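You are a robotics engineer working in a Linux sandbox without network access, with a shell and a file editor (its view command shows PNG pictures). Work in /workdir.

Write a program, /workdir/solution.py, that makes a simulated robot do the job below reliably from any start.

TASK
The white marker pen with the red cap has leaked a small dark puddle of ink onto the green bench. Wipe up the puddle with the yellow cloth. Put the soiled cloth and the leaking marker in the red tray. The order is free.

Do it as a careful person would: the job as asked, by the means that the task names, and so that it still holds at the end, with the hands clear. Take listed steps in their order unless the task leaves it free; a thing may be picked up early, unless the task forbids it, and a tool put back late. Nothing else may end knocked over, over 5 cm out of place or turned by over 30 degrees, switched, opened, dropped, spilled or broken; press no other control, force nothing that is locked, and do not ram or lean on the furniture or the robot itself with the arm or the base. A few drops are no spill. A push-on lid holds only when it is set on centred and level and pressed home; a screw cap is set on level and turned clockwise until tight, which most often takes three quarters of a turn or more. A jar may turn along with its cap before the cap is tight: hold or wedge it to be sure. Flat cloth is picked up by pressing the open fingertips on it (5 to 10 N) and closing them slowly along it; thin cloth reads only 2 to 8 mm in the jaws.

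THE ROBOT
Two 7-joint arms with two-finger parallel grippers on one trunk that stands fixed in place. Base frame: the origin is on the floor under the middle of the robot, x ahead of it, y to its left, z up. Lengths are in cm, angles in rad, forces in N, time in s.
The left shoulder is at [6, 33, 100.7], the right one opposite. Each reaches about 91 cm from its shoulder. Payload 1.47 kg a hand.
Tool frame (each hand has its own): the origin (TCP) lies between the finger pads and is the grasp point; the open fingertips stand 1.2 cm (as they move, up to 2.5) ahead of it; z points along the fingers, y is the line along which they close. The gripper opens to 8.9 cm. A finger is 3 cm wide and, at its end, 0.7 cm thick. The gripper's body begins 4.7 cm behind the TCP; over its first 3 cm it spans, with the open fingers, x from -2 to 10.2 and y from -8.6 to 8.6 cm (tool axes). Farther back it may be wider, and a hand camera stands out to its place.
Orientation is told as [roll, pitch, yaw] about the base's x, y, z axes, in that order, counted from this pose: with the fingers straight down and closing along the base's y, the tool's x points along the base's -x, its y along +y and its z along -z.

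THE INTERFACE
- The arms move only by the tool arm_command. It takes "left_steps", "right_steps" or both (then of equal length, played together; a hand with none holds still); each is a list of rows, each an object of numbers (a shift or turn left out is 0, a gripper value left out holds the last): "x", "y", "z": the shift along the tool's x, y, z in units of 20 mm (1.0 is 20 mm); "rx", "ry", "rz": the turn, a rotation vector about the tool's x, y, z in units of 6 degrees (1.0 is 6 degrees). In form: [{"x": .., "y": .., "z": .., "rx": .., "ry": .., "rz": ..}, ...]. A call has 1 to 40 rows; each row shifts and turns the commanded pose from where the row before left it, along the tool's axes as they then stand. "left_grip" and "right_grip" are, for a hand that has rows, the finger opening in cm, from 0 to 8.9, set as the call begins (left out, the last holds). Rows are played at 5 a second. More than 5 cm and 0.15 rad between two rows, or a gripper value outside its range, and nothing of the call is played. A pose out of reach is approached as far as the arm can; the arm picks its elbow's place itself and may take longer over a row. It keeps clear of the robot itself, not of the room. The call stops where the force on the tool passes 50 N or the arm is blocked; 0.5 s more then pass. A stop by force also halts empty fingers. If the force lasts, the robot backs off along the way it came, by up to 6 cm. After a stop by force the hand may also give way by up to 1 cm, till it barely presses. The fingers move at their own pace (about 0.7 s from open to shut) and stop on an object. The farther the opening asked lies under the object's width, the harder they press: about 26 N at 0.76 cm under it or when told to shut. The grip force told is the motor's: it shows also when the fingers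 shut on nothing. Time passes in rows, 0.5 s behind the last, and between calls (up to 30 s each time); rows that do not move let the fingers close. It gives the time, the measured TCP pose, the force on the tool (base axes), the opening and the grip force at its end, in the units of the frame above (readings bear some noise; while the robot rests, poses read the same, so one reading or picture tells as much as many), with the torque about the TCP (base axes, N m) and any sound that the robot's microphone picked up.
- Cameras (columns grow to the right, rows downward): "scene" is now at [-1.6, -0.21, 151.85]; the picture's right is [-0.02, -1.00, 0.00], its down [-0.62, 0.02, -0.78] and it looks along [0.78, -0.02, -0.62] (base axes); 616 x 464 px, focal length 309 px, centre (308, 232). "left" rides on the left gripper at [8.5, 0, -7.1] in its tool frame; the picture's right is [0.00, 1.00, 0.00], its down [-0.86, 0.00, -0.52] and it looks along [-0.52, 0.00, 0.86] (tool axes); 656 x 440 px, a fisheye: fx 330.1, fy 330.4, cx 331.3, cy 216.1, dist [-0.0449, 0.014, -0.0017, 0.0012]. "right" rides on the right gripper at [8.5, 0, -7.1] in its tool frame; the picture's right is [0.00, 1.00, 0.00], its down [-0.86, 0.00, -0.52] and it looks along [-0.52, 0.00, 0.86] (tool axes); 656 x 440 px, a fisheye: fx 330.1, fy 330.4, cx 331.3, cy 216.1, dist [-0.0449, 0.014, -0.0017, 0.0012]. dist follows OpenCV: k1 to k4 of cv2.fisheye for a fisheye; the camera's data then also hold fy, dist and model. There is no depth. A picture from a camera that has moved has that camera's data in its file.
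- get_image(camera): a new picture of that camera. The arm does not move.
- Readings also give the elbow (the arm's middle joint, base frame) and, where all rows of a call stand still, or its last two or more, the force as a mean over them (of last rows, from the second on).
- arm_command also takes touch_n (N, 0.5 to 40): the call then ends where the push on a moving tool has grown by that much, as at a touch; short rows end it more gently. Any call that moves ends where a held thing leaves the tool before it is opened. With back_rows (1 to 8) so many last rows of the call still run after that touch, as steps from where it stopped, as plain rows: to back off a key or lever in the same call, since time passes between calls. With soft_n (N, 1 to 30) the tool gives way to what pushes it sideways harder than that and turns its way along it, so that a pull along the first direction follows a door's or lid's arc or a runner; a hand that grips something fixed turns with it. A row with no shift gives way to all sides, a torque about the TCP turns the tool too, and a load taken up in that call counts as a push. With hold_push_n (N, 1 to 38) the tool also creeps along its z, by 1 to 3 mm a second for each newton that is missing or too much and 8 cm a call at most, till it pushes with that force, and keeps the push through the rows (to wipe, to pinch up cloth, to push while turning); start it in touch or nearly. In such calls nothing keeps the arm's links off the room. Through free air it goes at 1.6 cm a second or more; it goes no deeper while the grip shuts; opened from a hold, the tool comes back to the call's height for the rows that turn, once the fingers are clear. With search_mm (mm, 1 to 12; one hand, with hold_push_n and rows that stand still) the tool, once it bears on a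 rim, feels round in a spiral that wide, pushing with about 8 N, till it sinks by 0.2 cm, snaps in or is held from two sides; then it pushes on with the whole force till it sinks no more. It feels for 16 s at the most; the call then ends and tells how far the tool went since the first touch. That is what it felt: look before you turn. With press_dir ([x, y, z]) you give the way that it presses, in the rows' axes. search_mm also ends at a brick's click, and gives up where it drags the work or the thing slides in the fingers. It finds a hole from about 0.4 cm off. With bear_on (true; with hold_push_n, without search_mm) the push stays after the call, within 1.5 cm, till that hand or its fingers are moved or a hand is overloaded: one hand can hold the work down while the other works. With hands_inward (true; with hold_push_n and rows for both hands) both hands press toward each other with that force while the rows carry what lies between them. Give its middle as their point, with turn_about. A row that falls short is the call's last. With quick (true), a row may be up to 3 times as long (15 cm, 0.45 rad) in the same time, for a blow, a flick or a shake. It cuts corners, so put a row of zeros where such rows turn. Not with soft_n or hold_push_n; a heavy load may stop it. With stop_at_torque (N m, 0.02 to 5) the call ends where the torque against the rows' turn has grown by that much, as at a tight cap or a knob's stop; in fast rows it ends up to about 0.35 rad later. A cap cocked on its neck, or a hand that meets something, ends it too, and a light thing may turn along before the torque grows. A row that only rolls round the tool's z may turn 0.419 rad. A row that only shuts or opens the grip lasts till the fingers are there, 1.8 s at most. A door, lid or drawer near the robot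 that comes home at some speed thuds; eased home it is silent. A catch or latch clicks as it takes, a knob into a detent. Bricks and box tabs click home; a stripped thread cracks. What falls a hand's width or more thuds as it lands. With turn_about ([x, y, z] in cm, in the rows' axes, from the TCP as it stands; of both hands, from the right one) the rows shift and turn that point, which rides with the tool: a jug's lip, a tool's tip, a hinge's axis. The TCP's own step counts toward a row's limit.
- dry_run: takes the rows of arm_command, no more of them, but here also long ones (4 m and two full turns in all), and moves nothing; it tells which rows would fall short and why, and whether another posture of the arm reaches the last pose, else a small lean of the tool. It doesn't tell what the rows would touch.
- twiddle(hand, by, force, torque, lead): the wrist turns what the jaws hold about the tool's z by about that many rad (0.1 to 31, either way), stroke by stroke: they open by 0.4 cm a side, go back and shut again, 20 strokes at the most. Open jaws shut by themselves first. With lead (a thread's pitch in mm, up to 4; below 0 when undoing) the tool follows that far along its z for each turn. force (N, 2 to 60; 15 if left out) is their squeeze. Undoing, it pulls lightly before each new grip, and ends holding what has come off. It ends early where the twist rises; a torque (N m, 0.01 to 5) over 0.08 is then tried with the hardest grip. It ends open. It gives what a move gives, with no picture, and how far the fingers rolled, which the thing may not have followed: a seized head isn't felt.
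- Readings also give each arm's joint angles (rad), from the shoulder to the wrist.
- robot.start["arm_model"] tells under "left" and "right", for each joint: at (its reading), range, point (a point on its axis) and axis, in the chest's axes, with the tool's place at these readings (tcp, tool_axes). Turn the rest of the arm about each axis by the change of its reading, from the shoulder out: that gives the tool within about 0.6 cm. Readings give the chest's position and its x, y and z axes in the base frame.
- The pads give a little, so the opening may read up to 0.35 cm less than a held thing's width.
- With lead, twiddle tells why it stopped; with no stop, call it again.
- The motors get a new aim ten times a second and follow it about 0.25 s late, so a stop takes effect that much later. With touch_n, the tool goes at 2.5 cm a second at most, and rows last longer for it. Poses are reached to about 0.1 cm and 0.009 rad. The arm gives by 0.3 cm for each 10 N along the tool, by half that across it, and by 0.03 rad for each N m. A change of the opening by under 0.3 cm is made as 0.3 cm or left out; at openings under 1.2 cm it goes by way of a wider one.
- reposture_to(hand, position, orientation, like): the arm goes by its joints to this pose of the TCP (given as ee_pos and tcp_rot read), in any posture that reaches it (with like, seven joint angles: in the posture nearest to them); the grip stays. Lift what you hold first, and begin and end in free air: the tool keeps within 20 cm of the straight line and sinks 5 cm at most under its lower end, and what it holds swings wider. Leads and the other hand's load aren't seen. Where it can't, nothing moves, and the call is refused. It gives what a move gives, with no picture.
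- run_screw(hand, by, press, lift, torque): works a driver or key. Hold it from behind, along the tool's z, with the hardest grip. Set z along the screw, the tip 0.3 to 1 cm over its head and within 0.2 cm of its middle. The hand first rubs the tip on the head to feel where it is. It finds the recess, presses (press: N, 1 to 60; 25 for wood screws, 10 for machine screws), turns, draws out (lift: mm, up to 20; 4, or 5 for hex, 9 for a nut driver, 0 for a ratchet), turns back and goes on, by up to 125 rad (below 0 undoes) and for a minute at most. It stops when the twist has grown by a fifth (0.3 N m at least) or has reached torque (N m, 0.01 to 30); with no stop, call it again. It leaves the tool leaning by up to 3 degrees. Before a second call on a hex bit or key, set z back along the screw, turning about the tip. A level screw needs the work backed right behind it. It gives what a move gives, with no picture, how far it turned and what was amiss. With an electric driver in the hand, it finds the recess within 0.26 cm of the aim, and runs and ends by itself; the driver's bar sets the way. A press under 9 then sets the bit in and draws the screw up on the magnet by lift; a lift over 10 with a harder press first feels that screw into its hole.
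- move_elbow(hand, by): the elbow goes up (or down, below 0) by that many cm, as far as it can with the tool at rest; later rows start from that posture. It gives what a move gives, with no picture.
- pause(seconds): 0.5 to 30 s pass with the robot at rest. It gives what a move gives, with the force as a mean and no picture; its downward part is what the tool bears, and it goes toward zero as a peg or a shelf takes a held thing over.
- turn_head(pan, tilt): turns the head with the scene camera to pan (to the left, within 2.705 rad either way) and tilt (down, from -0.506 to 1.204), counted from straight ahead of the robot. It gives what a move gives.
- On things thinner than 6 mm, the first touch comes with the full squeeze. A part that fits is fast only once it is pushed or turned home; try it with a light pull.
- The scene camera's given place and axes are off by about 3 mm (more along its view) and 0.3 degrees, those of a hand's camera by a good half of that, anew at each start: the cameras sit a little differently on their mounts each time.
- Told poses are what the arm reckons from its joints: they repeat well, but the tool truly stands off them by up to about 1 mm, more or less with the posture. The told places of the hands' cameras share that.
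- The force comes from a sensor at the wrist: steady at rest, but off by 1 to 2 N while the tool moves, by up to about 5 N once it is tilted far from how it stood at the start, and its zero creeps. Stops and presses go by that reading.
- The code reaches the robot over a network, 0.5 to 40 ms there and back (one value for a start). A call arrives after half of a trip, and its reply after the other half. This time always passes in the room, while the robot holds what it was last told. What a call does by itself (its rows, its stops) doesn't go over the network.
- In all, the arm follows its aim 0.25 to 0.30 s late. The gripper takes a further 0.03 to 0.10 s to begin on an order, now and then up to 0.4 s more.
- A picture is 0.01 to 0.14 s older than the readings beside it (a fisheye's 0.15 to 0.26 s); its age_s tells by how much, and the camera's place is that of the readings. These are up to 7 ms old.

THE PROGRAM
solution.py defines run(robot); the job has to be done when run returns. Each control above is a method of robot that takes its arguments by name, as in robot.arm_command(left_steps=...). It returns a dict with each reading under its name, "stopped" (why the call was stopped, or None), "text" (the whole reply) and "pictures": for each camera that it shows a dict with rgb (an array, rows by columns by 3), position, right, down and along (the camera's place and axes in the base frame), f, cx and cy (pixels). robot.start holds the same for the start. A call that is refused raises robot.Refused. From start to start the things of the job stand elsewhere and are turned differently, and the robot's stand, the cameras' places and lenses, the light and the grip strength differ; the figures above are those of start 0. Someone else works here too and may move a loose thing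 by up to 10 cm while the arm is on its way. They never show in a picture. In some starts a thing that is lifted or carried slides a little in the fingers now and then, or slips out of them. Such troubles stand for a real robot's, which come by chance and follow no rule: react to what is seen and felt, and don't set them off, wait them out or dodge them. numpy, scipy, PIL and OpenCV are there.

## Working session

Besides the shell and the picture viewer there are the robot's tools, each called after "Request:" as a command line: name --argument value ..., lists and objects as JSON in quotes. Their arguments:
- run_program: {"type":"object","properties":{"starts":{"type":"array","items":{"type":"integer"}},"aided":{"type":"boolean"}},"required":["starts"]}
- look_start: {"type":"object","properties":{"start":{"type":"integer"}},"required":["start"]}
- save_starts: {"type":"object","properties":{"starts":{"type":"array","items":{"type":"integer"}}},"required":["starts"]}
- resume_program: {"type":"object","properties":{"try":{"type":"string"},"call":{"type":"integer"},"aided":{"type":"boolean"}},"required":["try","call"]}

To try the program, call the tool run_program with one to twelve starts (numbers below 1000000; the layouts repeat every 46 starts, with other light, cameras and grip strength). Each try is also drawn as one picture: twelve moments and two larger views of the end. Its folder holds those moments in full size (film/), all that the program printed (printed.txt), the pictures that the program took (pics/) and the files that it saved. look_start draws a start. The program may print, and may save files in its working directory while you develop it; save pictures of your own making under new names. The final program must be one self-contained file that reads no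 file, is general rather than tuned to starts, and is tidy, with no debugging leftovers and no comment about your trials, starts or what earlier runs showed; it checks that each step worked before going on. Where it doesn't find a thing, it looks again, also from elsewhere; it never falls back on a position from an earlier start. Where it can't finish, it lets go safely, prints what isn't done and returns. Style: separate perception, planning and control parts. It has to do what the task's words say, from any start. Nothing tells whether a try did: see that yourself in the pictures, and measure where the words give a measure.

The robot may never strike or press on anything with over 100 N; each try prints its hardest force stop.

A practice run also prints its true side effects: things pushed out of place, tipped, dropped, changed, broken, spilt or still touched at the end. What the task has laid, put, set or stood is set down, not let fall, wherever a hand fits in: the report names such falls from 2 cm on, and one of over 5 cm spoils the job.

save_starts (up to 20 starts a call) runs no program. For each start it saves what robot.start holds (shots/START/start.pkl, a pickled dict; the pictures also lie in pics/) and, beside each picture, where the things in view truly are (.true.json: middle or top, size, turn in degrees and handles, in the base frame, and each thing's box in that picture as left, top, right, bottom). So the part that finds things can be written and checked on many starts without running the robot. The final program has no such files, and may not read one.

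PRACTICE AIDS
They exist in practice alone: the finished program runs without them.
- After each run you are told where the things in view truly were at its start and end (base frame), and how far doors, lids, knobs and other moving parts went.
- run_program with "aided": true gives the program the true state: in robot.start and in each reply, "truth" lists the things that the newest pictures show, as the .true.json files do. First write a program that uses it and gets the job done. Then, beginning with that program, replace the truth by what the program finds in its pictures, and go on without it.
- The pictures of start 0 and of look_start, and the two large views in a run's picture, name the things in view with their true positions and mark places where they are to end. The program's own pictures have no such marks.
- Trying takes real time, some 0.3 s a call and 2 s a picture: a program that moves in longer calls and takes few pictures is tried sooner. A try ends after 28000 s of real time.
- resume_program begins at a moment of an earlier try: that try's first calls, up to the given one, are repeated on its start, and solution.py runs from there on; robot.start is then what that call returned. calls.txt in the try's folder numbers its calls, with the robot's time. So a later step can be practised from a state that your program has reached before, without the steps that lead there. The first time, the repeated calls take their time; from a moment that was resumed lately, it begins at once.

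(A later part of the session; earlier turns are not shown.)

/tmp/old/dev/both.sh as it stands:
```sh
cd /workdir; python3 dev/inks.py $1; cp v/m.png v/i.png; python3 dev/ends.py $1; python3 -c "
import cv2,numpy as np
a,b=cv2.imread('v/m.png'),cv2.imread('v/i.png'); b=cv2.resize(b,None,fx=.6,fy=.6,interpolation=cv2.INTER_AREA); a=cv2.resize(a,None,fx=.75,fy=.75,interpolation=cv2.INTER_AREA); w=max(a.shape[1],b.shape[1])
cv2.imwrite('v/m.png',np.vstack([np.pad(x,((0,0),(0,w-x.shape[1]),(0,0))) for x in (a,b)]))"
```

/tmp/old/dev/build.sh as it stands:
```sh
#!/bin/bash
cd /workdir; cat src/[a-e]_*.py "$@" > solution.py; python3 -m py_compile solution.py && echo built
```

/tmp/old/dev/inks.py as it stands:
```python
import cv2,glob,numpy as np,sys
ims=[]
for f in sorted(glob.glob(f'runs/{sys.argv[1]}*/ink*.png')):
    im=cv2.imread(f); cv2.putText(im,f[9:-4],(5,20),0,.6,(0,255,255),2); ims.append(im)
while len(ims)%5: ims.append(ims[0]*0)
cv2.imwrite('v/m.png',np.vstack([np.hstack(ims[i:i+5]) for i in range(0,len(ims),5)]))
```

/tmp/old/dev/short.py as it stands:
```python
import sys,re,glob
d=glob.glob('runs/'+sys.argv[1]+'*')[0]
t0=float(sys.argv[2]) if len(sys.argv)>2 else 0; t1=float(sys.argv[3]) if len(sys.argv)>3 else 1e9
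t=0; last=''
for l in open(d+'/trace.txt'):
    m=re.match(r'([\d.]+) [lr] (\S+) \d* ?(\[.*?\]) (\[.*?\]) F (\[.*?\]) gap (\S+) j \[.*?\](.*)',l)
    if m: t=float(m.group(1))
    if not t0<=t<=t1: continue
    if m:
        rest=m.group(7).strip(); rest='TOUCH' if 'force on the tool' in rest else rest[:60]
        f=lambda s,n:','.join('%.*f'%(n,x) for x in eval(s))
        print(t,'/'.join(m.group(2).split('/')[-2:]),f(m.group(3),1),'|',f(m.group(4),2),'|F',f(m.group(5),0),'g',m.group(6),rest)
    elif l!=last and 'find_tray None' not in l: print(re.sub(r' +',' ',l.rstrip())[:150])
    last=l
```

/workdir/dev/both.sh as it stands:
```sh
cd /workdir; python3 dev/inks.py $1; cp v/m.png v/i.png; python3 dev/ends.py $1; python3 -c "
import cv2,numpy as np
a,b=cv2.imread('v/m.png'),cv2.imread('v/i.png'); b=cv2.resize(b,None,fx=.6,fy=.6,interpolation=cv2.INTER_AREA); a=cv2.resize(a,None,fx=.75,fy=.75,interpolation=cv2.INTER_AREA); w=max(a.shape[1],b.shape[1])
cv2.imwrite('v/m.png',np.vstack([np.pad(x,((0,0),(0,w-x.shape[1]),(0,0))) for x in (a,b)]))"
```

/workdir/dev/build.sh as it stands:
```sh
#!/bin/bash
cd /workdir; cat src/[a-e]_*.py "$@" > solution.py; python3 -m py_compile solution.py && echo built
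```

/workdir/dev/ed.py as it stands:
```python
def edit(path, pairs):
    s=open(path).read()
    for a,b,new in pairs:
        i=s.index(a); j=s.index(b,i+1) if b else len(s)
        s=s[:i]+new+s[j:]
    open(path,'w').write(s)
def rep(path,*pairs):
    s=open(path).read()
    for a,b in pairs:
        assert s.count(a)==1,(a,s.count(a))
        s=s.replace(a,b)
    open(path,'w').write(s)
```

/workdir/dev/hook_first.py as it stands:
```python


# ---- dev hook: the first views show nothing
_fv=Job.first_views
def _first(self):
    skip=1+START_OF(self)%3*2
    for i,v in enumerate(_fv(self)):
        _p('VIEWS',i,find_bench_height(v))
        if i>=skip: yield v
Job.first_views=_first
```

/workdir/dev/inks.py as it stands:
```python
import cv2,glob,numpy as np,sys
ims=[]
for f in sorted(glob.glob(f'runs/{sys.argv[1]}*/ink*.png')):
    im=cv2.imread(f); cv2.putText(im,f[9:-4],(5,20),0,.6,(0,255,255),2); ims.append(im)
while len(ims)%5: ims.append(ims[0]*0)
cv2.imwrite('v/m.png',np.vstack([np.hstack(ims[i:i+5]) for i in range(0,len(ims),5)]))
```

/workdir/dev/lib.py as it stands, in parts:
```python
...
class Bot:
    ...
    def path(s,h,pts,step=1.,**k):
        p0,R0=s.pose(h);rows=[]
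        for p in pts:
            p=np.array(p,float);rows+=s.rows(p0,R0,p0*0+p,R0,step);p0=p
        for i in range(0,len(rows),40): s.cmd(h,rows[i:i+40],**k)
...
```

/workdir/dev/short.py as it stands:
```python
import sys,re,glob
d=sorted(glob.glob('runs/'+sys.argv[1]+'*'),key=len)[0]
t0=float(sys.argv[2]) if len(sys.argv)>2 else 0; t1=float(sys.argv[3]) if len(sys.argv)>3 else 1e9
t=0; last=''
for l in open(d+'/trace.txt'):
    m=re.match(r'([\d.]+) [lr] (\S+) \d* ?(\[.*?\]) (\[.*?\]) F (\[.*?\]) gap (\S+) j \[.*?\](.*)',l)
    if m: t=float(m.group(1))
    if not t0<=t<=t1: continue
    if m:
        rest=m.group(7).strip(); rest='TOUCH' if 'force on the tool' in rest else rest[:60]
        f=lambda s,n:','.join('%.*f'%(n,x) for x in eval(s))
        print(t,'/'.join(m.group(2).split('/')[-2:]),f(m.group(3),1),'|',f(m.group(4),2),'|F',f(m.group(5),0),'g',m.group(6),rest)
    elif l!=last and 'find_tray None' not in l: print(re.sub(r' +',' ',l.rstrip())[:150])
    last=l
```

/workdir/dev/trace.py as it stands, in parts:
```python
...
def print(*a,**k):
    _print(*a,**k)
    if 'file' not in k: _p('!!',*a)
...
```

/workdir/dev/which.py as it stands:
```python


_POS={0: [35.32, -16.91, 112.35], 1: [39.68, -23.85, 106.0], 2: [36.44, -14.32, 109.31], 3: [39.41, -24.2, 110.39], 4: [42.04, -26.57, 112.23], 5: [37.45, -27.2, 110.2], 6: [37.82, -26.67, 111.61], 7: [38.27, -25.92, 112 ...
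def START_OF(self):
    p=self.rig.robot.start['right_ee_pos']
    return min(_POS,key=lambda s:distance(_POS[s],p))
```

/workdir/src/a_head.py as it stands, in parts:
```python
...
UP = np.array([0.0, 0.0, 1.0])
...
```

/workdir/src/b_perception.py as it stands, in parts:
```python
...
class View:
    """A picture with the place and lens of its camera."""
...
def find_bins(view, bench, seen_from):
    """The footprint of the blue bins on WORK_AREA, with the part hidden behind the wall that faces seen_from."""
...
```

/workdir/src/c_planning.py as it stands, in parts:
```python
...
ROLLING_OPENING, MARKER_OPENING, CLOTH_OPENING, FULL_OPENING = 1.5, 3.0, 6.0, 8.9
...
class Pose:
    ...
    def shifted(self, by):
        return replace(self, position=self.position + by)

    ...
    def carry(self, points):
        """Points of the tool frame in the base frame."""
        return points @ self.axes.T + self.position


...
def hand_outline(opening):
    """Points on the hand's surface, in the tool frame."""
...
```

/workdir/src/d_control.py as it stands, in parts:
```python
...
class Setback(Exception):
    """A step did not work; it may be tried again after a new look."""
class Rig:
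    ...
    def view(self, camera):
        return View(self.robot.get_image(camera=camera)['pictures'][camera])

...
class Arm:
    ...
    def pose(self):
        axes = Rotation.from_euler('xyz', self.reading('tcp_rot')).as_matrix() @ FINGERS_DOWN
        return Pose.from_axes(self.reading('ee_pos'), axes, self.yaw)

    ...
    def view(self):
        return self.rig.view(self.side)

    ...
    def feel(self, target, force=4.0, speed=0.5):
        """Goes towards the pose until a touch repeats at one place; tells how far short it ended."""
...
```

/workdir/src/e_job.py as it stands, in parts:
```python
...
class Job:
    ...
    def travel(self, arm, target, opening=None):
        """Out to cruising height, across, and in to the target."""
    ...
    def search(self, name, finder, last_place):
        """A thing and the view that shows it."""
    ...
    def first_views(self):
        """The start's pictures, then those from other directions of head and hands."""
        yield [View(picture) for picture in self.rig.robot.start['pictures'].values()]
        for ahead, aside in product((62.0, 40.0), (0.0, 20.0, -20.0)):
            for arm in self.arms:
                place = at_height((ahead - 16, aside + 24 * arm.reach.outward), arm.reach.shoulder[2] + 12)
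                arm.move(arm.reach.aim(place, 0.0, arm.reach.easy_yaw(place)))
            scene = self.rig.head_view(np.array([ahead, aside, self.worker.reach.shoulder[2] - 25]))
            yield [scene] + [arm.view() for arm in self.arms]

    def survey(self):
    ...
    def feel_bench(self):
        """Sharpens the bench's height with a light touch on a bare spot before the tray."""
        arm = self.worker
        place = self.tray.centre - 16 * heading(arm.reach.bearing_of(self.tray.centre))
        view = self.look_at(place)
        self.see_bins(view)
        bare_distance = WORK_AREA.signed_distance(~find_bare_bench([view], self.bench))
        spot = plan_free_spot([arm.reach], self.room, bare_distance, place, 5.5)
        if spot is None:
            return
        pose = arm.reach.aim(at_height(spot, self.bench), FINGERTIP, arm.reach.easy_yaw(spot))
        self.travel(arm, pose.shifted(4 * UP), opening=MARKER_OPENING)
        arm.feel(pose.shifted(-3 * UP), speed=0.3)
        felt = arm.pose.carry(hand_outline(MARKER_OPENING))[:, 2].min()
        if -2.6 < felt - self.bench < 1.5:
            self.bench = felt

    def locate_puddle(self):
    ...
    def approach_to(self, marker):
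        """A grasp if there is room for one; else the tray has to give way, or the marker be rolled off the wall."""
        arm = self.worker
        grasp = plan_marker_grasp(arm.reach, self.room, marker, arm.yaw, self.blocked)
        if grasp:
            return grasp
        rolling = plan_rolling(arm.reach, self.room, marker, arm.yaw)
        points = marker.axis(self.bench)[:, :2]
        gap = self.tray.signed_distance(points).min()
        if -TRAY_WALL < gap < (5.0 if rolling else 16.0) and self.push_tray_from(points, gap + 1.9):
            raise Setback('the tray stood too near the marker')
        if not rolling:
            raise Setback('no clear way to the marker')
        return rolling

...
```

```bash
cd /workdir; python3 dev/short.py 038_start1 15 60 | cut -c1-150; ls runs/038_start1/pics | grep png | head -30 | tr '\n' ' '; for r in runs/0[0-3]*_start1 runs/*_start47 runs/*_start93; do echo $r; grep -E "plan_marker_grasp|plan_rolling" $r/trace.txt 2>/dev/null| head -2; done
```

```text
16.4 first_views/move 46.1,4.0,112.7 | 0.01,0.00,-0.13 |F 0,0,0 g 8.89 
 > find_bench_height 78.25
VIEWS 3 78.25
 > find_bench_height 78.25
 > find_tray [ 68.47 -16.88] 175.0
23.5 travel/move 25.9,61.1,108.5 | 0.00,0.00,1.45 |F 0,0,-0 g 8.89 
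25.5 r reposture_to [50.02, -24.94, 108.66] [-0.002, 0.0, -0.318] [0.321, -0.105, -0.131, 1.813, -0.016, 1.433, -2.63] None
26.7 travel/move 53.0,-20.9,102.3 | -0.00,0.00,-0.32 |F 0,-0,-0 g 8.89 
 > plan_free_spot [ 51. -21.]
28.4 travel/move 51.0,-21.0,99.3 | 0.01,0.00,-0.24 |F 0,-0,-0 g 2.97 
29.9 travel/move 51.0,-21.1,84.7 | -0.01,-0.00,-0.24 |F -0,-0,0 g 2.97 
35.2 feel_bench/feel 51.1,-21.0,78.5 | -0.00,-0.00,-0.23 |F -0,-1,0 g 2.97 TOUCH
36.2 feel_bench/feel 51.1,-21.0,78.5 | 0.00,-0.00,-0.23 |F -0,-1,0 g 2.97 TOUCH
 > find_marker [ 65.01 -34.46] -173.9
 > find_cloth [58.79 16.64] area 203.688
 > find_cloth [56.31 19.73] area 327.000
 > find_cloth None
 > find_cloth [57.46 20.47] area 347.438
 > find_tray [ 70.07 -16.97] -1.0
38.9 travel/move 51.0,-21.1,97.0 | 0.00,-0.00,-0.24 |F -0,-0,-0 g 2.97 
40.6 travel/move 65.2,-34.4,100.1 | 0.00,0.01,-0.52 |F -0,0,-0 g 8.84 
 > find_marker [ 65.03 -34.43] -173.9
 > find_tray [ 70.07 -16.97] -1.0
 > find_marker [ 65.03 -34.43] -173.9
 > find_tray [ 70.07 -16.97] -1.0
 > plan_marker_grasp None
 > plan_rolling [ 65. -34.18 80.35] yaw -84 lean [ 2. -16.] stroke [-0.31115514 2.92539129]
45.4 travel/move 64.4,-29.4,96.9 | 0.01,-0.28,-1.47 |F -0,-0,-0 g 1.52 
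46.4 travel/move 64.6,-30.6,92.9 | -0.00,-0.28,-1.46 |F 0,-0,-0 g 1.52 
 > find_marker [ 64.73 -34.69] -172.9
48.1 come_down/move 64.8,-32.2,88.0 | 0.00,-0.28,-1.46 |F 0,-0,-0 g 1.52 
51.5 come_down/feel 64.9,-34.1,81.4 | 0.00,-0.28,-1.46 |F -0,-0,-1 g 1.52 
53.8 come_down/feel 65.2,-34.4,80.3 | -0.00,-0.28,-1.46 |F 0,-0,0 g 1.52 TOUCH
55.0 come_down/feel 65.2,-34.4,80.3 | 0.00,-0.28,-1.46 |F 0,-0,0 g 1.52 TOUCH
56.4 pick_up_marker/slide 65.2,-34.4,80.3 | 0.00,-0.28,-1.46 |F -1,-0,4 g 1.52 
59.0 pick_up_marker/slide 64.8,-31.5,80.1 | 0.00,-0.28,-1.46 |F -0,0,3 g 1.52 
000_left.png 000_right.png 000_scene.png 004_scene.png 005_right.png 006_left.png 011_scene.png 012_right.png 013_left.png 018_scene.png 019_right.png 020_left.png 025_right.png 035_right.png 039_right.png 050_right.png 054_right.png 065_right.png 069_right.png 080_right.png 084_right.png 095_right.png 099_right.png 110_right.png 113_right.png 124_right.png 125_right.png 128_right.png 139_right.png 142_right.png runs/005_start1
runs/007_start1
runs/008_start1
   > plan_marker_grasp [ 64.89 -34.2   78.71] yaw -173 lean [ 1. -6.]
runs/012_start1
   > plan_marker_grasp [ 64.85 -34.38  78.71] yaw -174 lean [ 1. -6.]
runs/022_start1
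   > plan_marker_grasp [ 66.84 -34.06  78.8 ] yaw -173 lean [ 1. -9.] stroke None
   > plan_marker_grasp [ 67.47 -30.37  78.89] yaw -175 lean [-1. 12.] stroke None
runs/038_start1
   > plan_marker_grasp None
   > plan_rolling [ 65.   -34.18  80.35] yaw -84 lean [  2. -16.] stroke [-0.31115514  2.92539129]
runs/021_start47
   > plan_marker_grasp [ 68.93 -33.01  79.07] yaw -174 lean [ -9. -10.] stroke None
   > plan_marker_grasp None
runs/022_start47
   > plan_marker_grasp [ 65.54 -33.52  78.82] yaw -173 lean [ 1. -9.] stroke None
runs/033_start47
   > plan_marker_grasp [ 64.53 -33.58  78.82] yaw -173 lean [ 1. -9.] stroke None
   > plan_marker_grasp None
runs/022_start93
runs/032_start93
   > plan_marker_grasp [ 68.05 -34.03  78.79] yaw -173 lean [ 1. -9.] stroke None
```

```bash
cd /workdir; python3 - <<'E'
import sys; sys.path.insert(0,'dev')
from ed import *
rep('src/e_job.py',
('''        """The start's pictures, then those from other directions of head and hands."""
        yield [View(picture) for picture in self.rig.robot.start['pictures'].values()]
''','''        """The start's pictures, then ever more from other directions of head and hands."""
        views = [View(picture) for picture in self.rig.robot.start['pictures'].values()]
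        yield views
'''),
('''            yield [scene] + [arm.view() for arm in self.arms]
''','''            views += [scene] + [arm.view() for arm in self.arms]
            yield views
'''),
('''        self.travel(arm, pose.shifted(4 * UP), opening=MARKER_OPENING)
        arm.feel(pose.shifted(-3 * UP), speed=0.3)
        felt = arm.pose.carry(hand_outline(MARKER_OPENING))[:, 2].min()
        if -2.6 < felt - self.bench < 1.5:
            self.bench = felt
''','''        self.travel(arm, pose.shifted(10 * UP), opening=MARKER_OPENING)
        arm.feel(pose.shifted(3 * UP))
        arm.feel(pose.shifted(-3 * UP), speed=0.3)
        felt = arm.pose.carry(hand_outline(MARKER_OPENING))[:, 2].min()
        if not -2.6 < felt - self.bench < 1.5:
            raise Setback('the bench is not felt at the height at which it was seen')
        self.bench = felt
        self.bins = find_bins(view, felt, self.tray.centre)
'''),
("(5.0 if rolling else 16.0)","(9.0 if rolling else 16.0)"))
E
for f in runs/03[2-8]*/trace.txt runs/02*/trace.txt; do python3 - $f <<'E'
import sys,re
t=open(sys.argv[1]).read()
m=re.search(r'find_bench_height ([\d.]+)',t); z=re.findall(r'feel_bench/feel \d+ \[[-\d.]+, [-\d.]+, ([\d.]+)\]',t)
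if m and z: print(round(float(z[-1])-2.45-float(m.group(1)),1),end=' ')
E
done; dev/build.sh dev/trace.py dev/which.py dev/hook_first.py
```

```text
-1.0 -1.2 -0.6 -0.7 0.3 0.3 0.3 -0.1 -0.4 -0.7 -1.2 0.5 -0.6 -0.7 -1.2 0.0 -0.2 -0.7 -0.2 0.0 -0.4 -0.5 0.0 -0.1 -0.2 -0.8 0.3 -0.2 0.0 0.0 -0.2 -0.4 0.1 0.3 -0.0 0.0 -0.1 -0.2 -0.7 0.3 -0.2 0.0 -0.4 -0.4 0.1 0.3 0.0 -0.1 0.0 -0.2 -0.7 0.3 -0.2 0.0 0.0 -0.2 -0.4 -0.2 -0.0 -0.4 0.5 -0.3 -0.4 0.0 -0.2 -1.2 -0.6 -0.5 -0.5 0.5 -1.2 0.0 built
```

Request:
run_program --starts '[1,14,32]' --aided true

```text
start 1: the program ran to its end; ended at 166 s after 100 calls; force stops 0; side effects: none; picture: runs/039_start1/film.png
truly, at the start (base frame, cm): cleaning cloth middle [56.8, 19.8, 76.1], its own corners [[46.7, 27.8, 76.1], [48.7, 10.2, 76.1], [66.3, 12.0, 76.1], [64.4, 29.6, 76.1]], 100% lying open; reject tray middle [70.0, -17.0, 78.7], turned 0.0 degrees; marker pen middle [64.4, -34.5, 76.9], turned -173.0 degrees; lamp bracket middle [57.2, -45.6, 84.6], turned 112.0 degrees; lamp bracket middle [58.2, -48.1, 90.0], turned 85.0 degrees; lamp bracket middle [55.4, -49.9, 89.6], turned 83.0 degrees; lamp bracket middle [59.6, -45.7, 87.4], turned -99.0 degrees; lamp bracket middle [55.6, -46.2, 83.1], turned -26.0 degrees; lamp bracket middle [55.5, -48.9, 84.1], turned -45.0 degrees; lamp bracket middle [60.8, -46.9, 84.1], turned 6.0 degrees; lamp bracket middle [56.5, -53.4, 86.0], turned -24.0 degrees; lamp bracket middle [62.5, -44.6, 81.4], turned 176.0 degrees; lamp bracket middle [67.6, -43.4, 87.5], turned -123.0 degrees; lamp bracket middle [58.3, -46.5, 79.9], turned 26.0 degrees; lamp bracket middle [55.4, -53.8, 85.3], turned -117.0 degrees; lamp bracket middle [57.1, -48.1,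 77.8], turned -88.0 degrees
truly, at the end (base frame, cm): 
truly, parts that move: belt speed dial turns from -45 (shut) to 45 (open) degrees: 0 at the start, 0 to 0 on the way, 0 at the end; belt stop button slides from 0 (shut) to 4 (open) mm: -0 at the start, -0 to -0 on the way, -0 at the end
done

start 14: the program ran to its end; ended at 195 s after 120 calls; force stops 0; side effects: none; picture: runs/039_start14/film.png
truly, at the start (base frame, cm): cleaning cloth middle [56.8, 24.8, 76.1], its own corners [[46.7, 32.8, 76.1], [48.7, 15.2, 76.1], [66.3, 17.0, 76.1], [64.4, 34.6, 76.1]], 100% lying open; reject tray middle [70.0, -12.0, 78.7], turned 0.0 degrees; marker pen middle [52.2, -19.3, 76.9], turned -64.0 degrees; lamp bracket middle [57.2, -40.6, 84.6], turned 112.0 degrees; lamp bracket middle [58.2, -43.1, 90.0], turned 85.0 degrees; lamp bracket middle [55.4, -44.9, 89.6], turned 83.0 degrees; lamp bracket middle [59.6, -40.7, 87.4], turned -99.0 degrees; lamp bracket middle [55.6, -41.2, 83.1], turned -26.0 degrees; lamp bracket middle [55.5, -43.9, 84.1], turned -45.0 degrees; lamp bracket middle [60.8, -41.9, 84.1], turned 6.0 degrees; lamp bracket middle [56.5, -48.4, 86.0], turned -24.0 degrees; lamp bracket middle [55.4, -48.8, 85.3], turned -117.0 degrees; lamp bracket middle [62.5, -39.6, 81.4], turned 176.0 degrees; lamp bracket middle [58.3, -41.5, 79.9], turned 26.0 degrees; lamp bracket middle [67.6, -38.4, 87.5], turned -123.0 degrees; lamp bracket middle [57.1, -43.1, 77.8], turned -88.0 degrees
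truly, at the end (base frame, cm): 
stow_marker: the right hand missed the marker
done

start 32: the program ran to its end; ended at 176 s after 108 calls; force stops 0; side effects: none; picture: runs/039_start32/film.png
truly, at the start (base frame, cm): cleaning cloth middle [31.8, 29.8, 76.1], its own corners [[21.7, 37.8, 76.1], [23.7, 20.2, 76.1], [41.3, 22.0, 76.1], [39.4, 39.6, 76.1]], 100% lying open; reject tray middle [45.0, -7.0, 78.7], turned 0.0 degrees; marker pen middle [36.4, -24.0, 76.9], turned -4.0 degrees; lamp bracket middle [43.9, -35.8, 88.7], turned -76.0 degrees; lamp bracket middle [42.6, -33.4, 87.5], turned -123.0 degrees; lamp bracket middle [34.6, -35.7, 87.4], turned -99.0 degrees; lamp bracket middle [33.2, -38.1, 90.0], turned 85.0 degrees; lamp bracket middle [42.8, -35.8, 84.3], turned -1.0 degrees; lamp bracket middle [32.2, -35.6, 84.6], turned 112.0 degrees; lamp bracket middle [50.6, -32.1, 80.8], turned 18.0 degrees; lamp bracket middle [50.7, -36.2, 86.6], turned -56.0 degrees; lamp bracket middle [43.8, -39.6, 86.5], turned -162.0 degrees; lamp bracket middle [44.7, -39.2, 84.7], turned 172.0 degrees; lamp bracket middle [37.5, -34.6, 81.4], turned 176.0 degrees; lamp bracket middle [35.8, -36.9, 84.1], turned 6.0 degrees; lamp bracket middle [41.2, -38.8, 86.2], turned -70.0 degrees
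truly, at the end (base frame, cm): 
truly, parts that move: belt power switch turns from 0 (shut) to 90 (open) degrees: 0 at the start, 0 to 0 on the way, 0 at the end; belt start button slides from 0 (shut) to 4 (open) mm: -0 at the start, -0 to -0 on the way, -0 at the end; belt stop button slides from 0 (shut) to 4 (open) mm: -0 at the start, -0 to -0 on the way, -0 at the end; belt speed dial turns from -45 (shut) to 45 (open) degrees: 0 at the start, 0 to 0 on the way, 0 at the end
done
```

```bash
cd /workdir; rm -rf keep/src_v5b; cp -r src keep/src_v5b; dev/build.sh dev/trace.py; python3 -c "
for k,r in ((20,range(0,12)),(21,range(12,24)),(22,list(range(24,34))+[1,5])): print([46*k+l for l in r])"
```

```text
built
[920, 921, 922, 923, 924, 925, 926, 927, 928, 929, 930, 931]
[978, 979, 980, 981, 982, 983, 984, 985, 986, 987, 988, 989]
[1036, 1037, 1038, 1039, 1040, 1041, 1042, 1043, 1044, 1045, 1013, 1017]
```

Request:
run_program --starts '[920,921,922,923,924,925,926,927,928,929,930,931]'

```text
start 920: the program ran to its end; ended at 143 s after 79 calls; force stops 0; side effects: none; picture: runs/040_start920/film.png
truly, at the start (base frame, cm): cleaning cloth middle [61.8, 19.8, 76.1], its own corners [[51.7, 27.8, 76.1], [53.7, 10.2, 76.1], [71.3, 12.0, 76.1], [69.4, 29.6, 76.1]], 100% lying open; reject tray middle [75.0, -17.0, 78.7], turned 0.0 degrees; marker pen middle [68.7, -30.8, 76.9], turned -173.0 degrees; lamp bracket middle [60.4, -49.9, 89.6], turned 83.0 degrees; lamp bracket middle [62.2, -45.6, 84.6], turned 112.0 degrees; lamp bracket middle [63.2, -48.1, 90.0], turned 85.0 degrees; lamp bracket middle [64.6, -45.7, 87.4], turned -99.0 degrees; lamp bracket middle [60.6, -46.2, 83.1], turned -26.0 degrees; lamp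 bracket middle [60.5, -48.9, 84.1], turned -45.0 degrees; lamp bracket middle [61.5, -53.4, 86.0], turned -24.0 degrees; lamp bracket middle [65.8, -46.9, 84.1], turned 6.0 degrees; lamp bracket middle [60.4, -53.8, 85.3], turned -117.0 degrees; lamp bracket middle [63.3, -46.5, 79.9], turned 26.0 degrees; lamp bracket middle [67.5, -44.6, 81.4], turned 176.0 degrees; lamp bracket middle [62.1, -48.1, 77.8], turned -88.0 degrees; lamp bracket middle [72.6, -43.4, 87.5], turned -123.0 degrees
truly, at the end (base frame, cm): 
done

start 921: the program ran to its end; ended at 133 s after 77 calls; force stops 0; side effects: none; picture: runs/040_start921/film.png
truly, at the start (base frame, cm): cleaning cloth middle [56.8, 19.8, 76.1], its own corners [[46.7, 27.8, 76.1], [48.7, 10.2, 76.1], [66.3, 12.0, 76.1], [64.4, 29.6, 76.1]], 100% lying open; reject tray middle [70.0, -17.0, 78.7], turned 0.0 degrees; marker pen middle [64.4, -34.5, 76.9], turned -173.0 degrees; thumb screw middle [59.8, 0.5, 76.8], turned -10.0 degrees; lamp bracket middle [57.2, -45.6, 84.6], turned 112.0 degrees; lamp bracket middle [58.2, -48.1, 90.0], turned 85.0 degrees; thumb screw middle [62.2, 4.2, 76.8], turned 170.0 degrees; lamp bracket middle [55.4, -49.9, 89.6], turned 83.0 degrees; lamp bracket middle [59.6, -45.7, 87.4], turned -99.0 degrees; lamp bracket middle [55.6, -46.2, 83.1], turned -26.0 degrees
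truly, at the end (base frame, cm): 
done

start 922: the program ran to its end; ended at 146 s after 79 calls; force stops 0; side effects: none; picture: runs/040_start922/film.png
truly, at the start (base frame, cm): cleaning cloth middle [66.8, 24.8, 76.1], its own corners [[56.7, 32.8, 76.1], [58.7, 15.2, 76.1], [76.3, 17.0, 76.1], [74.4, 34.6, 76.1]], 100% lying open; reject tray middle [80.0, -12.0, 78.7], turned 0.0 degrees; marker pen middle [71.4, -29.4, 76.9], turned 16.0 degrees; lamp bracket middle [65.4, -44.9, 89.6], turned 83.0 degrees; lamp bracket middle [68.2, -43.1, 90.0], turned 85.0 degrees; lamp bracket middle [67.2, -40.6, 84.6], turned 112.0 degrees; lamp bracket middle [65.5, -43.9, 84.1], turned -45.0 degrees; lamp bracket middle [69.6, -40.7, 87.4], turned -99.0 degrees; lamp bracket middle [65.6, -41.2, 83.1], turned -26.0 degrees; lamp bracket middle [66.5, -48.4, 86.0], turned -24.0 degrees; lamp bracket middle [65.4, -48.8, 85.3], turned -117.0 degrees; lamp bracket middle [70.8, -41.9, 84.1], turned 6.0 degrees; lamp bracket middle [68.3, -41.5, 79.9], turned 26.0 degrees; lamp bracket middle [72.5, -39.6, 81.4], turned 176.0 degrees; lamp bracket middle [67.1, -43.1, 77.8], turned -88.0 degrees; lamp bracket middle [77.6, -38.4, 87.5], turned -123.0 degrees
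truly, at the end (base frame, cm): 
done

start 923: the program ran to its end; ended at 144 s after 77 calls; force stops 0; side effects: none; picture: runs/040_start923/film.png
truly, at the start (base frame, cm): cleaning cloth middle [61.8, 24.8, 76.1], its own corners [[51.7, 32.8, 76.1], [53.7, 15.2, 76.1], [71.3, 17.0, 76.1], [69.4, 34.6, 76.1]], 100% lying open; reject tray middle [75.0, -12.0, 78.7], turned 0.0 degrees; marker pen middle [67.4, -28.1, 76.9], turned -19.0 degrees; lamp bracket middle [60.4, -44.9, 89.6], turned 83.0 degrees; lamp bracket middle [63.2, -43.1, 90.0], turned 85.0 degrees; lamp bracket middle [62.2, -40.6, 84.6], turned 112.0 degrees
truly, at the end (base frame, cm): 
done

start 924: the program ran to its end; ended at 138 s after 78 calls; force stops 0; side effects: none; picture: runs/040_start924/film.png
truly, at the start (base frame, cm): 
truly, at the end (base frame, cm): 
done

start 925: the program ran to its end; ended at 141 s after 77 calls; force stops 0; side effects: none; picture: runs/040_start925/film.png
truly, at the start (base frame, cm): cleaning cloth middle [66.8, 14.8, 76.1], its own corners [[56.7, 22.8, 76.1], [58.7, 5.2, 76.1], [76.3, 7.0, 76.1], [74.4, 24.6, 76.1]], 100% lying open; reject tray middle [80.0, -22.0, 78.7], turned 0.0 degrees; marker pen middle [61.0, -37.4, 76.9], turned -155.0 degrees; thumb screw middle [69.8, -4.5, 76.8], turned -10.0 degrees; thumb screw middle [72.2, -0.8, 76.8], turned 170.0 degrees; belt speed dial middle [73.6, 34.8, 82.9], turned to 0.0 degrees (shut -45.0, open 45.0)
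truly, at the end (base frame, cm): 
truly, parts that move: belt speed dial turns from -45 (shut) to 45 (open) degrees: 0 at the start, 0 to 0 on the way, 0 at the end
done

start 926: the program ran to its end; ended at 154 s after 91 calls; force stops 0; side effects: none; picture: runs/040_start926/film.png
truly, at the start (base frame, cm): cleaning cloth middle [61.8, 19.8, 76.1], its own corners [[51.7, 27.8, 76.1], [53.7, 10.2, 76.1], [71.3, 12.0, 76.1], [69.4, 29.6, 76.1]], 100% lying open; reject tray middle [75.0, -17.0, 78.7], turned 0.0 degrees; marker pen middle [59.5, -29.5, 76.9], turned -85.0 degrees; lamp bracket middle [60.4, -49.9, 89.6], turned 83.0 degrees; lamp bracket middle [62.2, -45.6, 84.6], turned 112.0 degrees; lamp bracket middle [63.2, -48.1, 90.0], turned 85.0 degrees; lamp bracket middle [60.6, -46.2, 83.1], turned -26.0 degrees; lamp bracket middle [60.5, -48.9, 84.1], turned -45.0 degrees; lamp bracket middle [64.6, -45.7, 87.4], turned -99.0 degrees; thumb screw middle [64.8, 0.5, 76.8], turned -10.0 degrees; thumb screw middle [67.2, 4.2, 76.8], turned 170.0 degrees; lamp bracket middle [61.5, -53.4, 86.0], turned -24.0 degrees; lamp bracket middle [65.8, -46.9, 84.1], turned 6.0 degrees; belt speed dial middle [68.6, 39.8, 82.9], turned to 0.0 degrees (shut -45.0, open 45.0); lamp bracket middle [60.4, -53.8, 85.3], turned -117.0 degrees; thumb screw middle [67.8, -1.0, 76.8], turned 60.0 degrees
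truly, at the end (base frame, cm): 
truly, parts that move: belt speed dial turns from -45 (shut) to 45 (open) degrees: 0 at the start, 0 to 0 on the way, 0 at the end
stow_marker: the right hand missed the marker
done

start 927: the program ran to its end; ended at 135 s after 80 calls; force stops 0; side effects: none; picture: runs/040_start927/film.png
truly, at the start (base frame, cm): 
truly, at the end (base frame, cm): 
done

start 928: the program ran to its end; ended at 136 s after 79 calls; force stops 0; side effects: none; picture: runs/040_start928/film.png
truly, at the start (base frame, cm): cleaning cloth middle [66.8, 19.8, 76.1], its own corners [[56.7, 27.8, 76.1], [58.7, 10.2, 76.1], [76.3, 12.0, 76.1], [74.4, 29.6, 76.1]], 100% lying open; reject tray middle [80.0, -17.0, 78.7], turned 0.0 degrees; marker pen middle [64.2, -25.6, 76.9], turned 94.0 degrees; lamp bracket middle [67.2, -45.6, 84.6], turned 112.0 degrees; lamp bracket middle [65.4, -49.9, 89.6], turned 83.0 degrees; thumb screw middle [69.8, 0.5, 76.8], turned -10.0 degrees; lamp bracket middle [65.6, -46.2, 83.1], turned -26.0 degrees; lamp bracket middle [68.2, -48.1, 90.0], turned 85.0 degrees; thumb screw middle [72.2, 4.2, 76.8], turned 170.0 degrees; lamp bracket middle [69.6, -45.7, 87.4], turned -99.0 degrees; lamp bracket middle [65.5, -48.9, 84.1], turned -45.0 degrees; thumb screw middle [72.8, -1.0, 76.8], turned 60.0 degrees; lamp bracket middle [70.8, -46.9, 84.1], turned 6.0 degrees; lamp bracket middle [66.5, -53.4, 86.0], turned -24.0 degrees; belt speed dial middle [73.6, 39.8, 82.9], turned to 0.0 degrees (shut -45.0, open 45.0); lamp bracket middle [72.5, -44.6, 81.4], turned 176.0 degrees
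truly, at the end (base frame, cm): 
truly, parts that move: belt speed dial turns from -45 (shut) to 45 (open) degrees: 0 at the start, 0 to 0 on the way, 0 at the end
done

start 929: the program ran to its end; ended at 212 s after 117 calls; force stops 0; side effects: none; picture: runs/040_start929/film.png
truly, at the start (base frame, cm): cleaning cloth middle [56.8, 19.8, 76.1], its own corners [[46.7, 27.8, 76.1], [48.7, 10.2, 76.1], [66.3, 12.0, 76.1], [64.4, 29.6, 76.1]], 100% lying open; reject tray middle [70.0, -17.0, 78.7], turned 0.0 degrees; marker pen middle [52.0, -32.0, 76.9], turned -20.0 degrees; lamp bracket middle [58.2, -48.1, 90.0], turned 85.0 degrees; lamp bracket middle [57.2, -45.6, 84.6], turned 112.0 degrees; lamp bracket middle [55.4, -49.9, 89.6], turned 83.0 degrees; thumb screw middle [59.8, 0.5, 76.8], turned -10.0 degrees; thumb screw middle [62.2, 4.2, 76.8], turned 170.0 degrees; lamp bracket middle [59.6, -45.7, 87.4], turned -99.0 degrees
truly, at the end (base frame, cm): 
stow_marker: the right hand missed the marker
done

start 930: the program ran to its end; ended at 141 s after 80 calls; force stops 0; side effects: none; picture: runs/040_start930/film.png
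truly, at the start (base frame, cm): 
truly, at the end (base frame, cm): 
done

start 931: the program ran to its end; ended at 137 s after 77 calls; force stops 0; side effects: none; picture: runs/040_start931/film.png
truly, at the start (base frame, cm): 
truly, at the end (base frame, cm): 
done
```

```bash
cd /workdir; bash dev/both.sh 040; python3 dev/short.py 040_start929 | grep -E "find_marker |plan_rolling|plan_dragging|plan_marker_grasp \[|!!|left the" | uniq | cut -c1-130 | head -30
```

```text
 > find_marker [ 52.05 -31.82] -20.8
 > find_marker [ 51.72 -31.69] -20.2
 > plan_marker_grasp [ 51.72 -31.69 78.51] yaw -20 lean [0. 0.] stroke None
 > find_marker [ 52.02 -31.73] -20.0
!! stow_marker: the right hand missed the marker
 > find_marker [ 51.68 -36.99] -36.1
 > plan_marker_grasp [ 49.26 -35.22 78.51] yaw -36 lean [0. 0.] stroke None
 > find_marker [ 52.06 -37.01] -36.1
 > plan_dragging [ 48.13 -32.88 78.55] yaw -36 lean [-0. 0.]
 > find_marker [ 50.43 -34.7 ] -36.4
 > plan_marker_grasp [ 50.43 -34.7 78.51] yaw -36 lean [0. 0.] stroke None
 > find_marker [ 50.59 -34.64] -36.3
 > plan_dragging None
 > find_marker [ 68.38 -20.04] 179.0
 > find_marker None
!! done
```

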